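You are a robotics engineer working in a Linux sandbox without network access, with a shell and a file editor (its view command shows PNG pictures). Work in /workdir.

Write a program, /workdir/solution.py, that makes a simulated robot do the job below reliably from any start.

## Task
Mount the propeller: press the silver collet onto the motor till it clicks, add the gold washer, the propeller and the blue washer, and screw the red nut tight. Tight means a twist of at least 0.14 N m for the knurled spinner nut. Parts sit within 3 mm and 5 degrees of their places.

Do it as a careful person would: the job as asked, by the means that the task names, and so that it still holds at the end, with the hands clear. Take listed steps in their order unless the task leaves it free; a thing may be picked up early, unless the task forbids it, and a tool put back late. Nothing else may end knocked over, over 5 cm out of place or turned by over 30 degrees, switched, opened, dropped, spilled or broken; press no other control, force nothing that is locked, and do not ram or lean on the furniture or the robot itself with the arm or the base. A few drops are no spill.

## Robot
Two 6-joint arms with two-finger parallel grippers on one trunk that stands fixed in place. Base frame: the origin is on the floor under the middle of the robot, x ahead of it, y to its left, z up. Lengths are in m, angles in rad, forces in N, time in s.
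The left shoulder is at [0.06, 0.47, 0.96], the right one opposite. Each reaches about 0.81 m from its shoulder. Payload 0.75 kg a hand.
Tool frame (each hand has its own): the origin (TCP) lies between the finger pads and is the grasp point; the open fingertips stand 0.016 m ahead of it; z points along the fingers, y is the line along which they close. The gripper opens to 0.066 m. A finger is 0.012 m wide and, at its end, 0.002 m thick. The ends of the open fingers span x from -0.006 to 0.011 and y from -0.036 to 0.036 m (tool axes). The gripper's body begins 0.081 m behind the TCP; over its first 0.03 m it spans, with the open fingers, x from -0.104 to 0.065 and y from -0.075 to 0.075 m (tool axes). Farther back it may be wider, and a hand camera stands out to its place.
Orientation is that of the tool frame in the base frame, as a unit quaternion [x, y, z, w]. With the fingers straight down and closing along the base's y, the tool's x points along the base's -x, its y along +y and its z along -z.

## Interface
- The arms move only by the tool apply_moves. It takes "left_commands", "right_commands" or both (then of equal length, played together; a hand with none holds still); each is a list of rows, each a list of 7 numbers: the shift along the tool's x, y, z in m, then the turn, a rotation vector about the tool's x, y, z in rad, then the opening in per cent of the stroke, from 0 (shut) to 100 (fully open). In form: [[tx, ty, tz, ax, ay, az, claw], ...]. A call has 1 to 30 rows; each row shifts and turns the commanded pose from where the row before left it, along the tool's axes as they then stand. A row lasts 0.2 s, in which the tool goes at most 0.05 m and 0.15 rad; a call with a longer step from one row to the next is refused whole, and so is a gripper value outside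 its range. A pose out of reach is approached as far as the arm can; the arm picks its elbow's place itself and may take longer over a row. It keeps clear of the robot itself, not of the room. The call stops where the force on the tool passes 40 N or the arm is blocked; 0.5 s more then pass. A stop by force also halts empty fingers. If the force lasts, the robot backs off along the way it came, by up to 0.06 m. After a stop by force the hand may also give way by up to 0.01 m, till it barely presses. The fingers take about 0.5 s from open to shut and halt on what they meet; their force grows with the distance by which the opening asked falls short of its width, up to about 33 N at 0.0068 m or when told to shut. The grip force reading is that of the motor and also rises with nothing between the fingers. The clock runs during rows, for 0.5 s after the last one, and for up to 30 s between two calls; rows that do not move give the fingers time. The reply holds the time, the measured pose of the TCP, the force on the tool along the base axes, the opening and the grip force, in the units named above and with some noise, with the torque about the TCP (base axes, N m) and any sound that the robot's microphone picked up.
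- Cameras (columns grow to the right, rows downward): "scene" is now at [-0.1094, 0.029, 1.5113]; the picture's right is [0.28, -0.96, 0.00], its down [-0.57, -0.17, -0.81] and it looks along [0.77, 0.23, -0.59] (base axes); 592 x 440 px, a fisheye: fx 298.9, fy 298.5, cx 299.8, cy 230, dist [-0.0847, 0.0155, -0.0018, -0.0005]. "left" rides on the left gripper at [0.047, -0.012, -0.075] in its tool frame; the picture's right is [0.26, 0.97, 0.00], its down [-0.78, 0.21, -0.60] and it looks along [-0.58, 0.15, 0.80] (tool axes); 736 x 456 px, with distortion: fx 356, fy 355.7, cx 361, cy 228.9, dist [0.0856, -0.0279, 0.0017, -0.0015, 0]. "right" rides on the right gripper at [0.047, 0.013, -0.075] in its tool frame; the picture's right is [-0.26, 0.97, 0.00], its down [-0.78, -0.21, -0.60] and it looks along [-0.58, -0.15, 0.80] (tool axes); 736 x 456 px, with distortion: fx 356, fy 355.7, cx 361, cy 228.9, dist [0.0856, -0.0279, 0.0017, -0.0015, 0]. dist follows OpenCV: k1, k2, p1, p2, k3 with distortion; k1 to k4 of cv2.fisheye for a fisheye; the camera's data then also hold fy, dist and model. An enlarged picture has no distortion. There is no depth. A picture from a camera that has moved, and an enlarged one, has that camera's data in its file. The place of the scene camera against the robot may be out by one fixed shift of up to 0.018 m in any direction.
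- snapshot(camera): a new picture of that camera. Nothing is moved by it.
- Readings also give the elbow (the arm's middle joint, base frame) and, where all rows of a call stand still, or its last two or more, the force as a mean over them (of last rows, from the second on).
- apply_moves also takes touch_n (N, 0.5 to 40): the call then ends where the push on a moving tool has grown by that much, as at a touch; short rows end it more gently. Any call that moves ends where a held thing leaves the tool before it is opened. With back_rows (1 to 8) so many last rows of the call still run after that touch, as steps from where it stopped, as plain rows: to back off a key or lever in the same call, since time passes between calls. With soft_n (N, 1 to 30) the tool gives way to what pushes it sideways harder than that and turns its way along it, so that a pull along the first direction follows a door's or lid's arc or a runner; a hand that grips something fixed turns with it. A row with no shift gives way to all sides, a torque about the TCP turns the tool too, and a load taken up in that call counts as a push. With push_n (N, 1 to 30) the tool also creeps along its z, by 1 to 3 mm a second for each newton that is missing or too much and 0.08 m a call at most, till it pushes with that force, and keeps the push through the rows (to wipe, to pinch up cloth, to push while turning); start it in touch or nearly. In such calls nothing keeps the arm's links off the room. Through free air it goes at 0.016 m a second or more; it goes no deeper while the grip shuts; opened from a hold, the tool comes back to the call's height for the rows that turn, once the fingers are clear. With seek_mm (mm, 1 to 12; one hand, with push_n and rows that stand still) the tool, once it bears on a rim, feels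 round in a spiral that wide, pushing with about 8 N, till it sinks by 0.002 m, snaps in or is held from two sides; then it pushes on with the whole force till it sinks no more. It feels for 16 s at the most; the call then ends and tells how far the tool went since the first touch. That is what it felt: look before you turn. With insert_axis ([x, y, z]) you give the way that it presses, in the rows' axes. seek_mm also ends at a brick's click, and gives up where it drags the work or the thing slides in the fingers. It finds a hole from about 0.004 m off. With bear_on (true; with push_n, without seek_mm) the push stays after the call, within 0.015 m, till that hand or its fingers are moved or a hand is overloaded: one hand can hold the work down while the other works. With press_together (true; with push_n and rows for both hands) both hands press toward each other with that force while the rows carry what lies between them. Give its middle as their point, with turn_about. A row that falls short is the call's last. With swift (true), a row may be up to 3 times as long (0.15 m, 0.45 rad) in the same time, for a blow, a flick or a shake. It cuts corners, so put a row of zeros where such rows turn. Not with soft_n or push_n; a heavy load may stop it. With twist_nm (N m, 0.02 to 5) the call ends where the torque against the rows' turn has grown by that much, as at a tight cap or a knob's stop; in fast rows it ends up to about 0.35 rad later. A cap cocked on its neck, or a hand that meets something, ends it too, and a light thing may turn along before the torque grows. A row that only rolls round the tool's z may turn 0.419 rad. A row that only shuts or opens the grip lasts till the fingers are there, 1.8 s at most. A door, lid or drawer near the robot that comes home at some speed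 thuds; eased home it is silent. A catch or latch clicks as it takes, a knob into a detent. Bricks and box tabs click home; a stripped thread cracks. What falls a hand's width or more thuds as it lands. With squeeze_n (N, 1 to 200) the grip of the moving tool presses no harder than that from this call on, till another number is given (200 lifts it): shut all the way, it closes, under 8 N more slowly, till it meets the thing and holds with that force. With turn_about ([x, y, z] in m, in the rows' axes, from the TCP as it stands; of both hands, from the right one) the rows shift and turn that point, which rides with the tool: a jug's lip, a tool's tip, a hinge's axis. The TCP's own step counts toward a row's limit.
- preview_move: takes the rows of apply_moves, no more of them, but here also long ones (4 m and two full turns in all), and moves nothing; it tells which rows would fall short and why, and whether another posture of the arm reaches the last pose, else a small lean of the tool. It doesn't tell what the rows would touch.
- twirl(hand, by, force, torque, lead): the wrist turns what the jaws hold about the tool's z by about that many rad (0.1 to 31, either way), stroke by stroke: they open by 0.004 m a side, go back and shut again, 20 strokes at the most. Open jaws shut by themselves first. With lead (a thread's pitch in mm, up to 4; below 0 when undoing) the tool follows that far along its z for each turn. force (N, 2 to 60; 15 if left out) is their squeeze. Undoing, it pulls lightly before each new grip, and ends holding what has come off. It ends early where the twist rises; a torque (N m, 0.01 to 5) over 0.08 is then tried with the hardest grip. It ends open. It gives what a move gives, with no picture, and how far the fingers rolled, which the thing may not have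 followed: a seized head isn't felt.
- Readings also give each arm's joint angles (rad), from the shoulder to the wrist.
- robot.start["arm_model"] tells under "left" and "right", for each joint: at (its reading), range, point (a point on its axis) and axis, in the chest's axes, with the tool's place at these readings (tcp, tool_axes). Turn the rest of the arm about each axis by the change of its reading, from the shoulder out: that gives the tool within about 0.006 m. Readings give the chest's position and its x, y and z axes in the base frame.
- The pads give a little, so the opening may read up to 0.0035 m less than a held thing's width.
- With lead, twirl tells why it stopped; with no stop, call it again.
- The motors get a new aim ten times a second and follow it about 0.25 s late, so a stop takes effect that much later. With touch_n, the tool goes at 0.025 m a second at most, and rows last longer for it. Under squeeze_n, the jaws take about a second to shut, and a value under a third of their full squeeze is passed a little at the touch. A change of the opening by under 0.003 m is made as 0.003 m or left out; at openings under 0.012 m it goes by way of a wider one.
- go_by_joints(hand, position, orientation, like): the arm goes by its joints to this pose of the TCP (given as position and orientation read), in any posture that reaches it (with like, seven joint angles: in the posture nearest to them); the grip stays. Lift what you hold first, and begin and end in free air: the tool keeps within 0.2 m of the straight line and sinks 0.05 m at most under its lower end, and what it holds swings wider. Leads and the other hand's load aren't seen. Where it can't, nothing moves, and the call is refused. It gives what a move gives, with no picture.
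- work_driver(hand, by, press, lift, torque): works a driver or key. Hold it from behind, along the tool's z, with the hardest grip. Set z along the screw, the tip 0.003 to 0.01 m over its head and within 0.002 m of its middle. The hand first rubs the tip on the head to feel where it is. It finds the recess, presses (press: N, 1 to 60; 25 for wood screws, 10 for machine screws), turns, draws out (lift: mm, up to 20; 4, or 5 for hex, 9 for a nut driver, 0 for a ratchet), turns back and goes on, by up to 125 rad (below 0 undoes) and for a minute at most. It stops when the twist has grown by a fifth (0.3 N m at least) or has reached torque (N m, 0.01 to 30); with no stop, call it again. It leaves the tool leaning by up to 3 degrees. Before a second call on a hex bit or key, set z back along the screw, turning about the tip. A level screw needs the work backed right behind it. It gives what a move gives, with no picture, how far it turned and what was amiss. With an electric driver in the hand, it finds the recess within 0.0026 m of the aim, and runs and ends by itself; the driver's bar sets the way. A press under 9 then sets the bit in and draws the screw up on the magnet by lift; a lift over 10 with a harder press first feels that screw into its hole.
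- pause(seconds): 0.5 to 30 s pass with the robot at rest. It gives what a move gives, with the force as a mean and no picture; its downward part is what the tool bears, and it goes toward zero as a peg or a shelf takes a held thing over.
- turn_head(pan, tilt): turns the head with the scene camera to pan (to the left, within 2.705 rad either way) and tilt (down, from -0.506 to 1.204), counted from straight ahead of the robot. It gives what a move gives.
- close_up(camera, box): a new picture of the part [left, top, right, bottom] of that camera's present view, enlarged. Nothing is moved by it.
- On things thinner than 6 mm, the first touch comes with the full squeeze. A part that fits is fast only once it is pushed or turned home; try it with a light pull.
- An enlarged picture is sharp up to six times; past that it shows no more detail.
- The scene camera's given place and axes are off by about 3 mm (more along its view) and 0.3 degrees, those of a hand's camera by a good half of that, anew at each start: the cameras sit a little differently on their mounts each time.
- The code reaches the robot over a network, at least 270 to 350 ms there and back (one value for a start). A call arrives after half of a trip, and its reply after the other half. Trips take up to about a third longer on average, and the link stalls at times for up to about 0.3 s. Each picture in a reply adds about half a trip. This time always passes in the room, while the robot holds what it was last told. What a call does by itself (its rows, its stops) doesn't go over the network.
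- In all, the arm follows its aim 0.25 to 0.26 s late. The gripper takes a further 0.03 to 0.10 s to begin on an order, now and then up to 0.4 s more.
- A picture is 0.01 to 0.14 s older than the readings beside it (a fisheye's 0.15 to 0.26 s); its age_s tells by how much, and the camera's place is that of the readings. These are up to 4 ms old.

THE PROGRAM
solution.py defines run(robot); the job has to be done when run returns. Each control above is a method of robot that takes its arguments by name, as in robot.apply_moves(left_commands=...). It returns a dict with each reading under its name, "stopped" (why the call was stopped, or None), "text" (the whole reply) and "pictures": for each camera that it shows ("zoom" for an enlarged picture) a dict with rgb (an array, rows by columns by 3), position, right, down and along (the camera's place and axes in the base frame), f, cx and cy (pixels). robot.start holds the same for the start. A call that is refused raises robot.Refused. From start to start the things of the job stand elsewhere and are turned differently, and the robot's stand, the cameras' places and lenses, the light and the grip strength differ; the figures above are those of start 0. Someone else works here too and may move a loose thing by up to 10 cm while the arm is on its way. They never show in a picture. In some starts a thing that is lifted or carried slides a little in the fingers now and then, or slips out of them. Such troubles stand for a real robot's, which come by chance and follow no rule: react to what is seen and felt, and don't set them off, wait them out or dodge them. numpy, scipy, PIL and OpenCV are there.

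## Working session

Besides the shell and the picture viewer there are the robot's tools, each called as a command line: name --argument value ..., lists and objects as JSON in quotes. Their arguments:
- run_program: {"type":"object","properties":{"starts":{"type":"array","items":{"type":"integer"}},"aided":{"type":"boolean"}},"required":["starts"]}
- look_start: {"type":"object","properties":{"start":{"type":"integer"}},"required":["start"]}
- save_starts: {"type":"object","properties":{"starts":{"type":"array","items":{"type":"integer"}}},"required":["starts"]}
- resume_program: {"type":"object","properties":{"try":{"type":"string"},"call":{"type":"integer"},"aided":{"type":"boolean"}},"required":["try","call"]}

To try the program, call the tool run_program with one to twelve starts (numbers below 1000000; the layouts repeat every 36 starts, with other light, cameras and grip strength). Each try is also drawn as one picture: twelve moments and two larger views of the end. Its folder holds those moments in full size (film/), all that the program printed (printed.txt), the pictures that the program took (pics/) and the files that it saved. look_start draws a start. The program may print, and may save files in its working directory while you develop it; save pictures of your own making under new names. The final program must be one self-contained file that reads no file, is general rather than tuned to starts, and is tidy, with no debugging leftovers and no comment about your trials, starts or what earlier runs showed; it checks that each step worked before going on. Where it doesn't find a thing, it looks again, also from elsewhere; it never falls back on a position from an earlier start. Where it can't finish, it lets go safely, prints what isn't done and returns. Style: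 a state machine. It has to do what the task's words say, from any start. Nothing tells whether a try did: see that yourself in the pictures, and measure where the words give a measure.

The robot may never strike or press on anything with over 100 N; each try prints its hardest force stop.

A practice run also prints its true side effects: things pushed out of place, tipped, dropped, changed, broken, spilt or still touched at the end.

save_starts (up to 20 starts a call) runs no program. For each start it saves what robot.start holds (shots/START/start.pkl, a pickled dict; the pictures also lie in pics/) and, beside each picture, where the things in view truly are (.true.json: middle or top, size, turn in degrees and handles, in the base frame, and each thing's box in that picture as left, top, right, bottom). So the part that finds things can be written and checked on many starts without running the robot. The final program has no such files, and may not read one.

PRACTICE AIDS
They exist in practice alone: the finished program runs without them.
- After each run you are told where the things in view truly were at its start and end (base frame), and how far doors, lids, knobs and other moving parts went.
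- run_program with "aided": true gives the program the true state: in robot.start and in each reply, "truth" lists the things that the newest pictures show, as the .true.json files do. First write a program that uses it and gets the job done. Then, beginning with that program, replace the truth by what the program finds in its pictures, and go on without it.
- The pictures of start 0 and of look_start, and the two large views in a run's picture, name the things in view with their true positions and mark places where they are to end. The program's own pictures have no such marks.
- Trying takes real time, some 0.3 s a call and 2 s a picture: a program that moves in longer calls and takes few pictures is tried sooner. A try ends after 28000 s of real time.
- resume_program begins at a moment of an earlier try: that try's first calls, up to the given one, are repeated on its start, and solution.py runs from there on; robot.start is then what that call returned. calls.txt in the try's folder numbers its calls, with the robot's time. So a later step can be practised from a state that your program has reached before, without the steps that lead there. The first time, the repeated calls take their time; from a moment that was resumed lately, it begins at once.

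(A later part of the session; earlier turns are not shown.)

```bash
cd /workdir/src; cat 00_head.py 10_geometry.py 20_view.py 25_hand.py 55_arm.py
```

```text
"""Mount a propeller: collet, gold washer, propeller, blue washer and spinner nut.

The head camera maps the bench.  The grain of the bench top in that map tells where a hand
camera truly is, which calibrates the soft arms.  Parts are located by fitting their outlines
to the pictures, on the bench, in the fingers and on the motor.  A state machine takes each
part through finding, picking, aligning, seating and checking, and then screws the nut tight.

Lengths are in metres and angles in radians; poses are 4 x 4 matrices in the base frame.
"""
import collections
import enum
import itertools
from dataclasses import dataclass

import cv2
import numpy as np
from scipy.optimize import least_squares
from scipy.spatial.distance import cdist
from scipy.spatial.transform import Rotation

MM = 0.001
DEG = np.pi / 180
UP = np.array([0.0, 0.0, 1.0])
BENCH_Z = 0.86


# ---------------------------------------------------------------- geometry

def unit(v):
    v = np.asarray(v, float)
    return v / (np.linalg.norm(v, axis=-1, keepdims=True) + 1e-12)


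def norm(v):
    return np.linalg.norm(v, axis=-1)


def wrap(angle):
    return (angle + np.pi) % (2 * np.pi) - np.pi


def rot(vector):
    return Rotation.from_rotvec(vector).as_matrix()


def rotvec(matrix):
    return Rotation.from_matrix(matrix).as_rotvec()


def frame(position=(0.0, 0.0, 0.0), axes=np.eye(3)):
    """Pose, or stack of poses, from positions and rotation matrices."""
    position, axes = np.asarray(position, float), np.asarray(axes, float)
    pose = np.zeros(np.broadcast_shapes(position.shape[:-1], axes.shape[:-2]) + (4, 4))
    pose[..., :3, :3], pose[..., :3, 3], pose[..., 3, 3] = axes, position, 1.0
    return pose


def spin(axis, angle):
    """Pose, or stack of poses, that turns about the x, y or z axis (0, 1, 2)."""
    angle = np.asarray(angle, float)
    pose = np.broadcast_to(np.eye(4), angle.shape + (4, 4)).copy()
    i, j = (axis + 1) % 3, (axis + 2) % 3
    pose[..., i, i] = pose[..., j, j] = np.cos(angle)
    pose[..., j, i], pose[..., i, j] = np.sin(angle), -np.sin(angle)
    return pose


def inverse(pose):
    axes = np.swapaxes(pose[..., :3, :3], -1, -2)
    return frame(-(axes @ pose[..., :3, 3:])[..., 0], axes)


def apply(pose, points):
    return np.asarray(points) @ pose[:3, :3].T + pose[:3, 3]


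def shifted(pose, shift):
    return frame(pose[..., :3, 3] + shift, pose[..., :3, :3])


def nudged(pose, step):
    """The pose shifted by step[:3] and turned about its own origin by step[3:], in base axes."""
    return frame(pose[:3, 3] + step[:3], rot(step[3:]) @ pose[:3, :3])


def difference(pose, other):
    """The step that nudges `other` onto `pose`."""
    return np.r_[pose[:3, 3] - other[:3, 3], rotvec(pose[:3, :3] @ other[:3, :3].T)]


def angle_between(a, b):
    return np.arccos(np.clip(np.sum(unit(a) * unit(b), -1), -1, 1))


def grid(*ranges):
    return np.stack(np.meshgrid(*ranges, indexing="ij"), -1).reshape(-1, len(ranges))


def span(half, step):
    count = int(round(half / step))
    return step * np.arange(-count, count + 1)


# ---------------------------------------------------------------- pictures

class View:
    """A picture with its camera: pose (x right, y down, z ahead), lens and white balance."""

    def __init__(self, rgb, pose, focal, centre, model=None, lens=None, wood=None):
        self.rgb, self.pose, self.model, self.lens = rgb, pose, model, lens
        self.focal, self.centre = np.asarray(focal, float), np.asarray(centre, float)
        self.wood = wood
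        self.valid = None
        self.hand = None
        self.placed = True
        self.maps = {}

    @classmethod
    def of(cls, picture):
        axes = np.array([picture["right"], picture["down"], picture["along"]], float).T
        pose = frame(picture["position"], Rotation.from_matrix(axes).as_matrix())
        return cls(picture["rgb"], pose, (picture["f"], picture.get("fy", picture["f"])),
                   (picture["cx"], picture["cy"]), picture.get("model"), picture.get("dist"))

    @property
    def eye(self):
        return self.pose[:3, 3]

    def distort(self, x, y):
        if self.model == "fisheye":
            r = np.hypot(x, y) + 1e-12
            t = np.arctan(r)
            gain = t * np.polyval([*self.lens[3::-1], 1.0], t * t) / r
            return x * gain, y * gain
        if self.model:
            k1, k2, p1, p2, k3 = self.lens
            r2 = np.minimum(x * x + y * y, 2.5)
            gain = 1 + r2 * (k1 + r2 * (k2 + r2 * k3))
            return (x * gain + 2 * p1 * x * y + p2 * (r2 + 2 * x * x),
                    y * gain + 2 * p2 * x * y + p1 * (r2 + 2 * y * y))
        return x, y

    def project(self, points):
        local = (np.asarray(points) - self.eye) @ self.pose[:3, :3]
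        depth = np.maximum(local[..., 2], 1e-4)
        plane = self.distort(local[..., 0] / depth, local[..., 1] / depth)
        return np.stack(plane, -1) * self.focal + self.centre

    def contains(self, pixels, margin=2):
        height, width = self.rgb.shape[:2]
        return ((pixels >= margin) & (pixels < (width - margin, height - margin))).all(-1)

    def pixel_size(self, point):
        return ((point - self.eye) @ self.pose[:3, 2]) / self.focal[0]

    def from_above(self, corner, size, step):
        """This picture as a camera at the same place would take it looking straight down.

        Rows run along x and columns along y of the bench top, from `corner` on.
        """
        focal = (self.eye[2] - BENCH_Z) / step
        axes = np.array([[0.0, 1.0, 0.0], [1.0, 0.0, 0.0], [0.0, 0.0, -1.0]])
        centre = ((self.eye[:2] - corner) / step)[::-1]
        cells = grid(np.arange(size[0]), np.arange(size[1])) * step + corner
        pixels = self.project(np.c_[cells, np.full(len(cells), BENCH_Z)])
        pixels = pixels.reshape(*size, 2).astype(np.float32)
        top = View(cv2.remap(self.rgb, pixels, None, cv2.INTER_LINEAR), frame(self.eye, axes),
                   (focal, focal), centre, wood=self.wood)
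        top.valid = self.contains(pixels)
        return top

    def reduced(self, size, point):
        """The same view with pixels that have at least this size at the point."""
        factor = max(size / self.pixel_size(point), 1)
        rgb = cv2.resize(self.rgb, None, fx=1 / factor, fy=1 / factor, interpolation=cv2.INTER_AREA)
        small = View(rgb, self.pose, self.focal / factor, (self.centre + 0.5) / factor - 0.5,
                     self.model, self.lens, self.wood)
        small.hand = self.hand
        return small

    def tones(self):
        """Log brightness, log red/green and log green/blue of each pixel."""
        logs = np.log(cv2.GaussianBlur(self.rgb.astype(np.float32), (0, 0), 0.8) + 4)
        return np.dstack([logs.max(2), logs[..., 0] - logs[..., 1], logs[..., 1] - logs[..., 2]])

    def find_wood(self):
        """The tone of the bench top, which serves as this camera's white balance."""
        tones = self.tones()[::3, ::3].reshape(-1, 3)
        brown = ((tones > (3.8, 0.08, 0.12)) & (tones < (5.54, 0.6, 0.8))).all(1)
        return np.median(tones[brown], 0) if brown.sum() > 500 else None

    def colour(self, name):
        """How well each pixel fits the named colour, from 0 to 1."""
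        if name not in self.maps:
            tones = self.tones() - np.float32(self.wood)
            low, high, soft = (np.float32(x) for x in COLOURS[name])
            fit = np.clip(1 + np.minimum(tones - low, high - tones) / soft, 0, 1).min(2)
            if name == "shiny":
                fit *= self.glitter(tones[..., 0])
            self.maps[name] = fit if self.valid is None else fit * self.valid
        return self.maps[name]

    def glitter(self, light):
        """How much the brightness varies over a few millimetres, from 0 to 1."""
        size = np.clip(1.2 * MM * self.focal[0] / max(self.eye[2] - BENCH_Z, 0.1), 1, 10)
        detail = np.abs(light - cv2.GaussianBlur(light, (0, 0), 1.5 * size))
        return np.clip(cv2.GaussianBlur(detail, (0, 0), size) / 0.06 - 0.3, 0, 1)

    def edges(self):
        """Edge strength from 0 to 1 for each of eight edge directions, a little spread out."""
        if "edges" not in self.maps:
            image = cv2.GaussianBlur(self.rgb.astype(np.float32), (0, 0), 0.7)
            level = cv2.GaussianBlur(image, (0, 0), 2.5) + 12
            across, down = (contrast(cv2.Sobel(image, -1, *d) / 8 / level) for d in ((1, 0), (0, 1)))
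            xx, yy, xy = ((a * b).sum(2) for a, b in ((across, across), (down, down), (across, down)))
            strength, direction = np.sqrt(xx + yy), np.arctan2(2 * xy, xx - yy)
            strength = strength / (strength + 0.08)
            layers = []
            for k in range(8):
                layer = strength * np.maximum(np.cos(direction - k * np.pi / 4), 0) ** 2
                layer = cv2.GaussianBlur(cv2.dilate(layer, np.ones((2, 2))), (0, 0), 0.8)
                layers.append(layer)
            self.maps["edges"] = np.array(layers)
        return self.maps["edges"]


def contrast(change):
    """A relative change of colour, weighted so that hue counts for more than shade."""
    shade = change.mean(-1, keepdims=True)
    return 0.5 * shade + 1.5 * (change - shade)


TYPICAL_WOOD = np.array([4.9, 0.24, 0.33])
# Ranges of brightness, red/green and green/blue (logs, relative to the wood), and their softness.
COLOURS = {
    "wood": ((-1.2, -0.06, -0.1), (0.7, 0.06, 0.1), (0.2, 0.04, 0.06)),
    "red": ((-1.3, 0.45, -0.7), (1.5, 4.0, 0.15), (0.3, 0.2, 0.2)),
    "gold": ((-1.3, -0.25, 0.45), (1.5, 0.25, 4.0), (0.3, 0.1, 0.2)),
    "blue": ((-1.3, -4.0, -2.0), (1.5, -0.75, -0.75), (0.3, 0.2, 0.15)),
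    "orange": ((-0.3, 0.17, 0.1), (1.5, 0.7, 0.9), (0.3, 0.08, 0.1)),
    "grey": ((-1.2, -0.6, -0.65), (0.3, -0.25, -0.28), (0.3, 0.1, 0.1)),
    "silver": ((-0.4, -0.5, -0.6), (1.5, -0.15, -0.15), (0.4, 0.1, 0.1)),
    "shiny": ((-0.9, -0.5, -0.6), (1.5, -0.03, -0.03), (0.4, 0.1, 0.1)),
    "black": ((-4.0, -0.6, -0.7), (-1.1, 0.2, 0.1), (0.3, 0.2, 0.2)),
}


# ---------------------------------------------------------------- the shape of a hand

# The hand's body as boxes in the tool frame: the lowest and the highest corner of each.
BODY = np.array([
    [(-28, -48, -80), (28, 48, -40)], [(-39, -76, -104), (18, 76, -78)],
    [(18, -25, -112), (65, 25, -73)], [(-103, -22, -139), (-39, 22, -91)],
    [(-117, -22, -139), (-103, 22, -112)], [(-40, -45, -160), (40, 45, -104)],
    [(-35, -35, -235), (35, 35, -160)]], np.float32) * MM
BODY_CORNERS = np.vstack([grid(*box.T) for box in BODY])
FINGERTIPS = grid([0.5 * MM, 6.5 * MM], [-0.5, 0.5], [16 * MM])
PINCH = np.array([3.0, 0.0, 10.5]) * MM


def finger_gap(points, shut, opened):
    """Distance of points in the tool frame from the fingers, between these two openings."""
    x, y, back = points[..., 0], np.abs(points[..., 1]), 16 * MM - points[..., 2]
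    return np.max([-back, back - 60 * MM, 0.92 * (0.5 * MM - 0.41 * back - x),
                   x - 6.5 * MM - 0.22 * back, shut / 2 - 1.1 * MM + 0.1 * back - y,
                   0.92 * (y - opened / 2 - 1 * MM - 0.42 * back)], 0)


def body_gap(points):
    """Distance of points in the tool frame from the hand's body."""
    x, y, z = np.moveaxis(points, -1, 0)
    gap = np.inf
    for low, high in BODY:
        outside = [np.maximum(low[k] - c, c - high[k]) for k, c in enumerate((x, y, z))]
        gap = np.minimum(gap, np.maximum(np.maximum(outside[0], outside[1]), outside[2]))
    return gap


def in_frames(poses, points):
    """The points as seen from each of a stack of poses."""
    return np.float32(points - poses[..., None, :3, 3]) @ np.float32(poses[..., :3, :3])


# ---------------------------------------------------------------- moving an arm

FULL_OPENING = 66 * MM
# How far each joint yields to one newton metre.
GIVE = np.array([0.2, 0.19, 0.2, 0.65, 0.6, 2.0]) * DEG


def softness(angles):
    """Each joint's sag under gravity and its play from friction, at (a stack of) joint angles."""
    load = 0.72 * np.sin(angles[..., 1:2]) + 0.44 * np.sin(angles[..., 1:2] + angles[..., 2:3]) + 0.03
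    sag = np.array([0, 0, -0.45, 0, 0, 0]) + load * np.array([0, -1.25, 0, 0, 0, 0])
    play = np.array([0.12, 0.15, 0.35, 0.1, 0.2, 0.08]) + np.abs(load) * np.array([0, 0.6, 0, 0, 0, 0])
    return sag * DEG, play * DEG


class Interrupted(Exception):
    """A move did not get to its end."""


class Arm:
    """One arm: its readings, the joint angles that it is commanded to, and its moves.

    A soft joint rests short of its command by its sag under gravity, and by its play against
    the way it came.  Moves add both to the command.
    """

    def __init__(self, robot, side):
        self.robot, self.side = robot, side
        start = robot.start
        self.outward = 1 if side == "left" else -1
        self.shoulder = np.array(start["chest position"]) + (0.06, 0.47 * self.outward, 0.0)
        mount = inverse(self.read_pose(start)) @ View.of(start["pictures"][side]).pose
        self.model = ArmModel(self.shoulder, mount)
        self.heard = ""
        self.note(start)
        self.aim, self.opening = None, FULL_OPENING
        self.home = solve(self.shoulder, frame((0.25, 0.58 * self.outward, 1.12)) @ spin(1, np.pi))

    def read_pose(self, reply):
        return frame(reply[self.side + "_position"],
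                     Rotation.from_quat(reply[self.side + "_orientation"]).as_matrix())

    def note(self, reply):
        self.reply = reply
        self.angles = solve(self.shoulder, self.read_pose(reply))
        self.width = reply[self.side + "_gripper_width"]
        self.heard += str(reply.get("heard", ""))

    @property
    def pose(self):
        return self.model.tool(self.angles)

    @property
    def parked(self):
        return np.abs(self.angles - self.home).max() < 0.1

    def raised(self, angles, height):
        """The same posture with the whole arm swung up at the shoulder, by so much at the hand."""
        reach = norm((forward(self.shoulder, angles)[:3, 3] - self.shoulder)[:2])
        return angles - height / reach * np.eye(6)[1]

    def send(self, steps, **options):
        rows = np.c_[steps, np.full(len(steps), 100 * self.opening / FULL_OPENING)]
        self.note(self.robot.apply_moves(**{self.side + "_commands": rows.tolist()}, **options))
        return self.reply["stopped"]

    def regain(self):
        """Set the commanded pose outright, where it is in doubt."""
        if self.aim is None:
            aim = self.angles + softness(self.angles)[0]
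            pose = forward(self.shoulder, aim)
            quaternion = Rotation.from_matrix(pose[:3, :3]).as_quat()
            self.note(self.robot.go_by_joints(
                hand=self.side, position=pose[:3, 3].tolist(), orientation=quaternion.tolist(),
                like=list(self.reply[self.side + "_joint angles"])))
            self.aim = aim

    def command(self, aims, **options):
        """Command the joints through these angles, one row each; tells why it stopped, if so."""
        for first in range(0, len(aims), 30):
            chunk = np.vstack([self.aim, aims[first:first + 30]])
            poses = forward(self.shoulder, chunk)
            steps = inverse(poses[:-1]) @ poses[1:]
            stopped = self.send(np.c_[steps[:, :3, 3], rotvec(steps[:, :3, :3])], **options)
            self.aim = None if stopped else chunk[-1]
            if stopped:
                return stopped
        return None

    def aims_for(self, path, afresh, dwell=1):
        """The commands that take the joints through the angles of the path.

        Unless it starts afresh, a joint that goes on the way it came keeps the lead that it has.
        """
        if (self.model.room(path) < -0.12).any():
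            raise Interrupted("the pose is out of reach")
        self.regain()
        path = np.vstack([self.angles, path])
        steps = np.diff(path, axis=0)
        way = np.sign(steps) * (np.abs(steps).sum(0) > 0.03 * DEG)
        way = np.vstack([way[:1], way])
        sag, play = softness(path)
        most = play[0] + 0.6 * DEG
        lead = np.clip(self.aim - self.angles - sag[0], -most, most) * (not afresh)
        aims = path + sag + np.where((way == 0) | (way * lead > play), lead, way * play)
        return np.vstack([aims, *[aims[-1]] * dwell])

    def follow(self, path, afresh=False, dwell=1):
        stopped = self.command(self.aims_for(path, afresh, dwell))
        if stopped:
            raise Interrupted(stopped)

    def rows_for(self, start, end, speed):
        """How many rows a move in joint space needs at this share of the top speed."""
        poses = forward(self.shoulder, np.linspace(start, end, 13))
        steps = inverse(poses[:-1]) @ poses[1:]
        need = max(norm(steps[:, :3, 3]).max() / 0.045, norm(rotvec(steps[:, :3, :3])).max() / 0.14)
        return max(1, int(np.ceil(12 * need / speed)))

    def travel(self, waypoints, speed=0.55):
        """Go through the waypoints, straight in joint space."""
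        path = []
        for start, end in zip([self.angles, *waypoints], waypoints):
            count = self.rows_for(start, end, speed) + 1
            t = np.arange(1, count + 1) / count
            share = t - 0.4 * np.sin(2 * np.pi * t) / (2 * np.pi)
            path.extend(start + share[:, None] * (end - start))
        self.follow(np.array(path), afresh=True)
        if np.abs(self.angles - path[-1]).max() > 5 * DEG:
            self.aim = None
            raise Interrupted("the arm fell short")

    def glide(self, target, step=6 * MM, afresh=False):
        """Go along the straight line to the target pose."""
        start = self.pose
        change = difference(target, start)
        count = max(1, int(np.ceil(max(norm(change[:3]) / step, norm(change[3:]) / 0.05))))
        poses = np.array([nudged(start, change * k / count) for k in range(1, count + 1)])
        self.follow(self.model.angles(poses), afresh)

    def settle(self, target, sideways, upward, tries=5):
        """Creep up to the target pose in small corrections."""
        for _ in range(tries):
            pose = self.pose
            error = difference(target, pose)
            level = abs(error[2]) < upward
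            if level and norm(error[:2]) < sideways and norm(error[3:]) < 1.5 * DEG:
                break
            error[2] *= not level
            moved = self.model.tool(self.angles + 1e-4 * np.eye(6))
            weights = 1 / np.r_[0.2 * MM, 0.2 * MM, 0.8 * MM, [0.5 * DEG] * 3]
            rows = np.array([difference(p, pose) for p in moved]).T / 1e-4 * weights[:, None]
            ease = np.array([0.5, 0.01 if level else 0.5, 0.5, 0.3, 0.3, 0.5]) * DEG
            step = np.linalg.solve(rows.T @ rows + np.diag(ease ** -2), rows.T @ (error * weights))
            self.follow(self.angles + 0.8 * step[None], dwell=0)

    def seek(self):
        """Go down and feel round, till what the hand holds has slipped on and sinks no more."""
        self.regain()
        lower = self.model.angles(shifted(self.pose, -10 * MM * UP))
        step = inverse(forward(self.shoulder, self.angles)) @ forward(self.shoulder, lower)
        self.aim = None
        self.send(np.zeros((2, 6)), push_n=6, seek_mm=6, insert_axis=unit(step[:3, 3]).tolist())

    def push(self, force, point):
        """Bear straight up (below zero: down) at the point, by the joints' springs alone."""
        self.regain()
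        moved = self.model.tool(self.angles + 1e-4 * np.eye(6)) @ inverse(self.pose)
        torques = force * (moved[:, 2] @ np.r_[point, 1] - point[2]) / 1e-4
        sag, play = softness(self.angles)
        aim = self.angles + sag + GIVE * torques + play * np.tanh(torques / 0.3)
        return self.command(np.linspace(self.aim, aim, 5)[[1, 2, 3, 4, 4]])

    def grip(self, opening, squeeze=200):
        self.opening = opening
        if self.send(np.zeros((1, 6)), squeeze_n=squeeze):
            self.aim = None

    def withdraw(self, opening):
        """Open the fingers so far, and draw them up and away."""
        self.grip(opening)
        self.travel([self.raised(self.angles, 55 * MM)], speed=0.25)
```

```bash
cd /workdir/src; cat 80_job.py
```

```text
# ---------------------------------------------------------------- the job

ORDER = (COLLET, GOLD, PROPELLER, BLUE, NUT)
BOSS_TOP, SHAFT_TIP = 102 * MM, 118 * MM
STUD_TIP = BOSS_TOP + COLLET.height
SEATS = dict(zip(ORDER, BOSS_TOP + np.array([0, 5, 18, 30, 35]) * MM))
TIPS = {shape: SHAFT_TIP if shape is COLLET else STUD_TIP for shape in ORDER}
HOVER = 22 * MM
SEATED = 2.5 * MM
# The nut has to take 0.14 N m.  The twist is reckoned from the motors, hence the margin.
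TWIST = 0.22
# Tool poses for calibrating the left arm (x, y, z, lean, roll); mirrored for the right one.
CALIBRATION = ((0.33, 0.30, 1.07, 0.0, -0.5), (0.36, 0.08, 1.06, 0.3, 0.6),
               (0.43, -0.02, 1.07, 0.55, -0.9), (0.47, 0.22, 1.05, 0.5, -2.0))
# Where, from the motor, the hand cameras look for a part that the head camera does not show.
SWEEP_SPOTS = ((0.09, 0.0), (-0.06, -0.08), (-0.06, 0.08), (0.0, -0.18), (0.0, 0.2),
               (-0.05, -0.34), (-0.05, 0.34), (0.12, -0.2), (0.12, 0.2))
MOST_VISITS = 15


class State(enum.Enum):
    CALIBRATE = enum.auto()
    SURVEY = enum.auto()
    INSPECT = enum.auto()
    SWEEP = enum.auto()
    CHOOSE = enum.auto()
    PICK = enum.auto()
    SET_DOWN = enum.auto()
    ALIGN = enum.auto()
    SEAT = enum.auto()
    PRESS = enum.auto()
    ENGAGE = enum.auto()
    RELEASE = enum.auto()
    CHECK = enum.auto()
    REACH = enum.auto()
    SCREW = enum.auto()
    TIGHTEN = enum.auto()
    RECOVER = enum.auto()
    GIVE_UP = enum.auto()
    DONE = enum.auto()


class Job:
    """The state machine.  Each state is a method that returns the next state."""

    def __init__(self, robot):
        self.robot = robot
        self.arms = [Arm(robot, side) for side in ("left", "right")]
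        self.eyes = Eyes(robot)
        self.motor = self.block = None
        # By part: its pose on the bench, the poses at which it may lie, its pose on the motor.
        self.loose, self.leads, self.mounted = {}, {}, {}
        # The part in work; `grasp` is the tool's pose in its frame for as long as it is carried.
        self.part = self.planner = self.plan = self.grasp = None
        self.failures, self.misses = [], 0
        self.clicked = self.tight = False
        self.wrench = self.nut = None
        self.visits = collections.Counter()

    def run(self, state=State.CALIBRATE):
        while state is not State.DONE:
            self.visits[state, len(self.mounted)] += 1
            if self.tries(state) > MOST_VISITS:
                state = State.GIVE_UP
            state = self.step(state)

    def step(self, state):
        try:
            return getattr(self, state.name.lower())()
        except (Interrupted, self.robot.Refused) as trouble:
            print(f"{state.name} was interrupted: {trouble}")
            return State.DONE if state is State.GIVE_UP else State.RECOVER

    def tries(self, state):
        return self.visits[state, len(self.mounted)]

    # ---- shared helpers

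    @property
    def wanted(self):
        return [shape for shape in ORDER if shape not in self.mounted]

    @property
    def stack(self):
        return [(MOTOR, self.motor), *self.mounted.items()]

    def room(self, without=None):
        guessed = [(shape, leads[0][0]) for shape, leads in self.leads.items() if leads]
        things = [*self.mounted.items(), *self.loose.items(), *guessed]
        if self.nut is not None:
            things.append((NUT, self.nut))
        return Room(self.motor, self.block, [t for t in things if t[0] is not without])

    def on_motor(self, height):
        return shifted(self.motor, height * UP)

    def go(self, arm, angles):
        """Take the arm to these joint angles, once the other one is out of the way."""
        self.park(*(other for other in self.arms if other is not arm))
        load = None if self.grasp is None else apply(inverse(self.grasp), bulk(self.part))[::3]
        arm.travel(self.room().route(arm, angles, load))

    def park(self, *arms):
        for arm in arms:
            if not arm.parked:
                arm.travel([arm.home] if self.motor is None else self.room().route(arm, arm.home))

    # ---- finding things

    def calibrate(self):
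        """Find out where the cameras and the hands truly are, and where the motor stands."""
        self.park(*self.arms)
        self.eyes.survey()
        bench, shots = self.eyes.map, []
        for arm in self.arms:
            for x, y, z, lean, roll in CALIBRATION:
                position = np.array([x, y * arm.outward, z])
                heading = np.arctan2(*(position - arm.shoulder)[1::-1])
                roll = roll * arm.outward + 0.4 * np.sin(2 * (self.tries(State.CALIBRATE) - 1))
                arm.travel([solve(arm.shoulder, frame(position) @ spin(2, heading)
                                  @ spin(1, np.pi - lean) @ spin(2, roll))])
                view = self.eyes.snapshot(arm.side)
                angles = solve(arm.shoulder, view.pose @ inverse(arm.model.mount))
                matches = bench.place(view, True)
                if matches:
                    shots.append((arm.model, angles, view.pose, matches[0], rays_to(bench.camera, matches[1])))
            self.park(arm)
        if any(sum(shot[0] is arm.model for shot in shots) < 2 for arm in self.arms):
            return State.CALIBRATE
        correction, poses = calibrate(bench.camera, [arm.model for arm in self.arms], shots)
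        self.eyes.correct_head(correction)
        for (model, angles, *_), pose in zip(shots, poses):
            model.sightings.append((angles, pose))
        bench = self.eyes.map
        spots = grid(np.arange(0.26, 0.62, 2 * MM), np.arange(-0.32, 0.45, 2 * MM))
        fits = [fit(bench.tiles, MOTOR, pose, leeway((2, 2, 0.01), 0))
                for pose in search(bench.top, MOTOR, spots, 2)]
        fits = [found for found in fits if found.convincing]
        if not fits:
            return State.CALIBRATE
        self.motor = max(fits, key=lambda found: found.score).pose
        return self.take_stock()

    def survey(self):
        self.park(*self.arms)
        self.eyes.survey()
        return self.take_stock()

    def take_stock(self):
        """Keep the parts that the new map shows unmoved, and search it for the others."""
        bench = self.eyes.map
        spots = self.motor[:2, 3] + grid(np.arange(-0.2, 0.15, 2 * MM), np.arange(-0.42, 0.42, 2 * MM))
        for shape in self.wanted:
            pose = self.loose.pop(shape, None)
            if pose is not None and fit(bench.tiles, shape, pose, leeway(0.7, 1.5), self.stack).convincing:
                self.loose[shape] = pose
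            else:
                self.leads[shape] = self.leads_in(bench.top, bench.tiles, shape, spots)
        return State.INSPECT

    def leads_in(self, top, views, shape, spots):
        """Poses at which the part may lie, the likeliest first, each with the views that show it."""
        spots = spots[norm(spots - self.motor[:2, 3]) > 26 * MM]
        fits = [fit(views, shape, pose, leeway((2, 2, 0.01), (4, 4, 5)), self.stack)
                for pose in search(top, shape, spots, 6 if shape is COLLET else 3)]
        fits = [found for found in fits if found.score > 0.4 * max(f.score for f in fits)]

        def promise(found):
            failed = sum(norm(tool[:3, 3] - found.pose[:3, 3]) < 25 * MM for tool in self.failures)
            return found.score * 0.7 ** failed

        return [(found.pose, views) for found in sorted(fits, key=promise, reverse=True)]

    def look_at(self, point, seen_from, without=None):
        """Bring a hand camera to see the point from another side; gives that arm, or None."""
        arm, angles = viewpoint(self.arms, self.room(without), point, seen_from)
        if arm:
            arm.opening = FULL_OPENING
            self.go(arm, angles)
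        return arm

    def inspect(self):
        """Look closely at each lead, until one of them turns out to be the part."""
        for shape in self.wanted:
            while shape not in self.loose and self.leads.get(shape):
                pose, views = self.leads[shape][0]
                middle = apply(pose, shape.middle)
                arm = self.look_at(middle, views[0].eye, shape)
                found = arm and triangulate(views, self.eyes.from_hand(arm, middle), shape, pose, self.stack)
                if found and found.convincing:
                    self.loose[shape], self.leads[shape] = levelled(found.pose), []
                    if shape is BLUE and found.pose[2, 3] > BENCH_Z + 14 * MM:
                        self.block = find_block(self.eyes.map.top, found.pose)
                else:
                    self.leads[shape].pop(0)
        if self.wanted[0] in self.loose:
            self.misses = 0
            return State.CHOOSE
        self.misses += 1
        return State.CHECK if self.misses % 5 == 1 else State.SWEEP

    def sweep(self):
        """Search one more stretch of the bench with a hand camera."""
        shape = self.wanted[0]
        offset = SWEEP_SPOTS[(self.tries(State.SWEEP) - 1) % len(SWEEP_SPOTS)]
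        point = self.motor[:3, 3] + (*offset, 0)
        arm = self.look_at(point, self.eyes.wide.eye)
        if arm:
            top = self.eyes.around_hand(arm).from_above(point[:2] - 0.2, (500, 500), 0.8 * MM)
            spots = point[:2] + grid(span(0.13, 2 * MM), span(0.13, 2 * MM))
            self.leads[shape] = self.leads_in(top, [top], shape, spots)[:2]
        return State.INSPECT

    # ---- moving a part

    def nut_in_the_way(self):
        """Whether the nut lies on the propeller, or where the mounted blades will cover it."""
        if NUT not in self.loose:
            return False
        nut = apply(self.loose[NUT], NUT.skin[0])
        return (cdist(nut, apply(self.loose[PROPELLER], bulk(PROPELLER))).min() < 6 * MM
                or norm(nut.mean(0) - self.motor[:3, 3]) < 0.1)

    def plan_for(self, shape, aside=False):
        """Plan to mount the part, or just to lay it aside; tells whether there is a way."""
        self.part, pose = shape, self.loose[shape]
        self.planner = Planner(self.arms, shape, self.on_motor(SEATS[shape]), TIPS[shape] + HOVER - SEATS[shape],
                               self.room(shape), self.eyes.wide.eye, self.failures)
        self.plan = Plan(np.inf) if aside else self.planner.direct(pose)
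        if self.plan.cost > RELAY_COST:
            relayed = self.planner.by_relay(pose, free_rests(self.eyes.map.top, self.planner.room, shape))
            self.plan = min(self.plan, relayed, key=lambda plan: plan.cost)
        return self.plan.arm is not None

    def choose(self):
        shape = self.wanted[0]
        if shape is PROPELLER and self.nut_in_the_way() and self.plan_for(NUT, aside=True):
            return State.PICK
        if self.plan_for(shape):
            return State.PICK
        del self.loose[shape]
        return State.SURVEY

    def pick(self):
        arm, shape, pose = self.plan.arm, self.part, self.plan.origin
        out = way_out(pose, self.planner.room)
        arm.opening = self.plan.grip.opening
        self.go(arm, arm.model.angles(shifted(pose @ self.plan.grasp, out)))
        view = self.eyes.from_hand(arm, apply(pose, shape.middle), 0.09)
        found = fit([view], shape, pose, leeway((1.5, 1.5, 0.7), 1.5), self.stack)
        del self.loose[shape]
        target = found.pose @ self.plan.grasp
        self.failures.append(target)
        if not found.convincing:
            return State.SURVEY
        arm.glide(shifted(target, 0.35 * out))
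        arm.settle(shifted(target, 0.35 * out), 1.5 * MM, 4 * MM)
        arm.glide(shifted(target, 1.0 * MM * UP), 4 * MM)
        arm.settle(target, 1.2 * MM, 1.2 * MM)
        arm.grip(0)
        if self.holding():
            arm.glide(shifted(arm.pose, out))
        if not self.holding():
            return State.RECOVER
        self.failures.pop()
        self.grasp = self.plan.grasp
        return State.ALIGN if self.plan.relay is None else State.SET_DOWN

    def holding(self):
        return self.plan.grip.fits(self.plan.arm.width)

    def held_pose(self):
        return self.plan.arm.pose @ inverse(self.grasp)

    def measure_grasp(self):
        """Look at the part in the fingers; tells whether it was seen there."""
        if not self.holding():
            raise Interrupted("the part has slipped out")
        arm, shape = self.plan.arm, self.part
        views = [self.eyes.from_hand(arm, apply(self.held_pose(), shape.middle), 0.09),
                 self.eyes.from_head(apply(self.held_pose(), shape.middle), arm)]
        found = in_fingers(views, shape, self.held_pose(), arm.pose, self.stack)
        if found.support > 0.1:
            self.grasp = inverse(found.pose) @ arm.pose
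        return found.support > 0.1

    def set_down(self):
        """Lay the part on the bench: where it was planned, or on any free spot, or where it was."""
        plan, arm = self.plan, self.plan.arm
        choices = ([] if plan.relay is None else [plan.relay],
                   free_rests(self.eyes.map.top, self.planner.room, self.part))
        rest = plan.origin
        for rests in choices:
            landing = self.planner.landing(plan, self.grasp, rests)
            if landing is not None:
                rest = landing
                break
        self.go(arm, arm.model.angles(shifted(rest @ self.grasp, LIFT * UP)))
        self.measure_grasp()
        arm.glide(shifted(rest @ self.grasp, 8 * MM * UP))
        arm.glide(shifted(rest @ self.grasp, -1.5 * MM * UP), 2 * MM)
        arm.push(-3, self.held_pose()[:3, 3])
        self.grasp = None
        arm.withdraw(plan.grip.opening)
        return State.SURVEY

    # ---- putting it on the motor

    def tool_for(self, height):
        """The tool's pose that holds the part upright on the motor's axis at this height."""
        heading = self.held_pose()[:3, 0]
        return self.on_motor(height) @ spin(2, np.arctan2(heading[1], heading[0])) @ self.grasp

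    def height(self):
        return self.held_pose()[2, 3] - BENCH_Z

    def align(self):
        """Bring the part over the motor, from the side that suits, and see how it is held."""
        arm, grip, room, before = self.plan.arm, self.plan.grip, self.room(), self.grasp
        costs = self.planner.mounting(arm, self.grasp)
        if self.part is PROPELLER:
            for pose in self.loose.values():
                gaps = [norm((apply(self.motor @ turn, BLADES) - pose[:3, 3])[:, :2]).min() for turn in AROUND]
                costs = costs + np.maximum(3 - np.array(gaps) / 0.04, 0) ** 2
        tools = self.planner.seat @ AROUND @ self.grasp
        _, index = cheapest(costs, lambda k: tightness(10 * MM + room.clearance(
            arm, arm.model.angles(tools[k][None]), grip.width, grip.opening)[0]))
        if index is None:
            return State.SET_DOWN
        self.go(arm, arm.model.angles(shifted(tools[index], self.planner.rise * UP)))
        if not self.measure_grasp():
            return State.SET_DOWN
        swing = angle_between(before[2, :3], self.grasp[2, :3])
        return State.ALIGN if swing > 8 * DEG else State.SEAT

    def seat(self):
        """Feel the part onto the shaft or the stud, and down as far as it goes."""
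        arm, shape, tip = self.plan.arm, self.part, TIPS[self.part]
        arm.heard = ""
        arm.glide(self.tool_for(tip + 8 * MM), 4 * MM)
        arm.settle(self.tool_for(tip + 7 * MM), 1.5 * MM, 5 * MM)
        arm.seek()
        if self.height() > tip - 2 * MM or norm((self.held_pose() - self.motor)[:2, 3]) > 4 * MM:
            return self.lift_off()
        if shape is NUT:
            return State.ENGAGE
        for _ in range(2):
            if self.height() > SEATS[shape] + 5 * MM and self.holding():
                arm.glide(self.tool_for(self.height()), afresh=True)
                arm.seek()
        return State.PRESS if shape is COLLET else State.RELEASE

    def lift_off(self):
        """Draw the part up from the motor, to try once more."""
        arm = self.plan.arm
        arm.glide(shifted(arm.pose, (TIPS[self.part] + 12 * MM - self.height()) * UP), 4 * MM, afresh=True)
        return State.SET_DOWN if self.tries(State.SEAT) % 4 == 0 else State.ALIGN

    def is_fast(self):
        """Whether the held part stays where it is under a light pull."""
        arm, before = self.plan.arm, self.held_pose()[:3, 3]
        arm.push(6, before)
        fast = self.held_pose()[2, 3] - before[2] < 2.5 * MM
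        arm.push(0, before)
        return fast

    def press(self):
        """Press the collet down, harder and harder, until it clicks."""
        arm = self.plan.arm
        arm.glide(self.tool_for(self.height() - MM), afresh=True)
        for force in (8, 13, 17, 21, 25, 29, 33):
            if "snap" in arm.heard or arm.push(-force, self.held_pose()[:3, 3]):
                break
        arm.push(0, self.held_pose()[:3, 3])
        self.clicked = "snap" in arm.heard or "click" in arm.heard or self.is_fast()
        return State.RELEASE if self.clicked else self.lift_off()

    def engage(self):
        """Turn the nut, lightly pressed on, as far as this grasp allows, so that its thread takes."""
        arm, room = self.plan.arm, self.room()
        turns = self.motor @ spin(2, -np.arange(0, 100, 4) * DEG) @ inverse(self.motor)
        path = arm.model.angles(turns @ self.tool_for(self.height() - 3 * MM))
        easy = (arm.model.room(path) > 0.02) & (room.clearance(arm, path, 0, self.plan.grip.opening) > -2 * MM)
        easy[1:] &= np.abs(np.diff(path, axis=0)).max(1) < 15 * DEG
        easy[0] = True
        arm.command(arm.aims_for(path[np.cumprod(easy) > 0], True))
        if self.tries(State.ENGAGE) > 2 or self.is_fast():
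            return State.RELEASE
        return self.lift_off()

    def release(self):
        self.plan.arm.regain()
        self.grasp = None
        self.plan.arm.withdraw(self.plan.grip.opening)
        return State.CHECK

    def seat_of(self, shape):
        """Where the part belongs, given how high the one below it was seen to sit."""
        below = ORDER[ORDER.index(shape) - 1]
        lift = self.mounted[below][2, 3] - BENCH_Z - SEATS[below] if below in self.mounted else 0
        return self.on_motor(SEATS[shape] + lift)

    def check(self):
        """See whether the next part sits on the motor: from the head and, in doubt, from a hand."""
        shape = self.wanted[0]
        seat, rise = self.seat_of(shape), TIPS[shape] - SEATS[shape]
        middle = apply(seat, shape.middle)
        self.park(*self.arms)
        views = [self.eyes.from_head(middle)]
        found = on_axis(views, shape, seat, rise, self.stack)
        if not found.convincing and self.tries(State.CHECK) % 2 == 0:
            arm = self.look_at(middle, views[0].eye)
            views = [self.eyes.from_hand(arm, middle)] if arm else views
            found = on_axis(views, shape, seat, rise, self.stack)
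        self.nut = None
        if not found.convincing:
            return State.SURVEY
        self.loose.pop(shape, None)
        self.leads[shape] = []
        seated = (found.pose[2, 3] - seat[2, 3] < SEATED and angle_between(found.pose[:3, 2], UP) < 5 * DEG)
        if shape is NUT and not (seated and self.tight):
            self.nut, self.tight = self.on_motor(found.pose[2, 3] - BENCH_Z), False
            return State.REACH
        if not seated or not self.clicked:
            self.loose[shape] = found.pose
            return State.CHOOSE
        self.mounted[shape] = found.pose
        self.failures.clear()
        print(f"The {shape.name} is mounted.")
        if self.wanted:
            return State.SURVEY
        self.park(*self.arms)
        return State.DONE

    # ---- screwing the nut down

    def reach(self):
        """Choose how to turn the nut, and put the open fingers round it."""
        swept = [(PROPELLER, self.mounted[PROPELLER] @ turn) for turn in AROUND[:18:2]]
        self.wrench = Wrench.best(self.arms, Room(self.motor, None, swept), self.seat_of(NUT))
        if self.wrench is None:
            return State.GIVE_UP
        arm, angles = self.wrench.arm, self.wrench.angles(self.nut, 0.0)
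        arm.opening = Wrench.OPENING + 9 * MM
        self.go(arm, arm.raised(angles, 60 * MM))
        arm.travel([angles], speed=0.2)
        arm.settle(self.nut @ self.wrench.grasp, 2 * MM, 2.5 * MM)
        return State.SCREW if self.measure_nut() else State.RECOVER

    def measure_nut(self):
        """Look at the nut between the open fingers; tells whether it was seen there."""
        arm, middle = self.wrench.arm, apply(self.nut, NUT.middle)
        views = [self.eyes.from_hand(arm, middle, 0.09), self.eyes.from_head(middle, arm)]
        found = on_axis(views, NUT, self.seat_of(NUT), STUD_TIP - SEATS[NUT], self.stack)
        if found.convincing:
            self.nut = self.on_motor(found.pose[2, 3] - BENCH_Z)
        return found.convincing

    def thread_left(self):
        return self.nut[2, 3] - self.seat_of(NUT)[2, 3]

    def screw(self):
        """Run the nut down for up to two turns, with a light grip that would slip at its seat."""
        before = self.thread_left()
        advance = PITCH * self.wrench.sweep / (2 * np.pi)
        strokes = int(min(before - 0.4 * MM, 2.2 * PITCH) / advance)
        for _ in range(strokes):
            stopped = self.wrench.turn(self.nut, 10, 0.12)
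            if stopped:
                raise Interrupted(stopped)
            self.nut = shifted(self.nut, -advance * UP)
            self.wrench.back(self.nut)
        if strokes > 0 and not self.measure_nut():
            return State.RECOVER
        stalled = before - self.thread_left() < 0.3 * strokes * advance
        return State.TIGHTEN if strokes < 1 or stalled or self.thread_left() < PITCH else State.SCREW

    def tighten(self):
        """Turn with a firm grip, until the nut has resisted the twist in two strokes running."""
        squeeze = 24 if self.tries(State.TIGHTEN) == 1 else 200
        resisted = 0
        for _ in range(int(2.5 * np.pi / self.wrench.sweep) + 3):
            stopped = self.wrench.turn(self.nut, squeeze, 0.06, twist_nm=TWIST) or ""
            self.wrench.back(self.nut)
            resisted = resisted + 1 if "twist" in stopped or "torque" in stopped else 0
            if resisted == 2:
                self.tight = True
                self.wrench.arm.withdraw(Wrench.OPENING + 9 * MM)
                return State.CHECK
        return State.SCREW if self.measure_nut() else State.RECOVER

    # ---- when something goes wrong

    def recover(self):
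        """Go on with the part if it is still in the fingers; else get clear and look again."""
        if self.grasp is not None:
            arm = self.plan.arm
            arm.grip(0)
            on_shaft = norm((self.held_pose() - self.motor)[:2, 3]) < 3 * MM and self.height() < TIPS[self.part]
            if self.holding() and not on_shaft:
                arm.travel([arm.raised(arm.angles, 25 * MM)], speed=0.25)
                mounts = self.plan.relay is None and self.tries(State.RECOVER) % 3 > 0
                return State.ALIGN if mounts else State.SET_DOWN
            self.grasp = None
        for arm in self.arms:
            if not arm.parked:
                arm.withdraw(min(max(arm.opening, arm.width + 12 * MM), FULL_OPENING))
        return State.CALIBRATE if self.motor is None else State.CHECK

    def give_up(self):
        print("Not mounted:", ", ".join(shape.name for shape in self.wanted))
        if self.grasp is not None and self.holding():
            self.set_down()
        self.grasp = None
        self.recover()
        self.park(*self.arms)
        return State.DONE


def run(robot):
    Job(robot).run()
```

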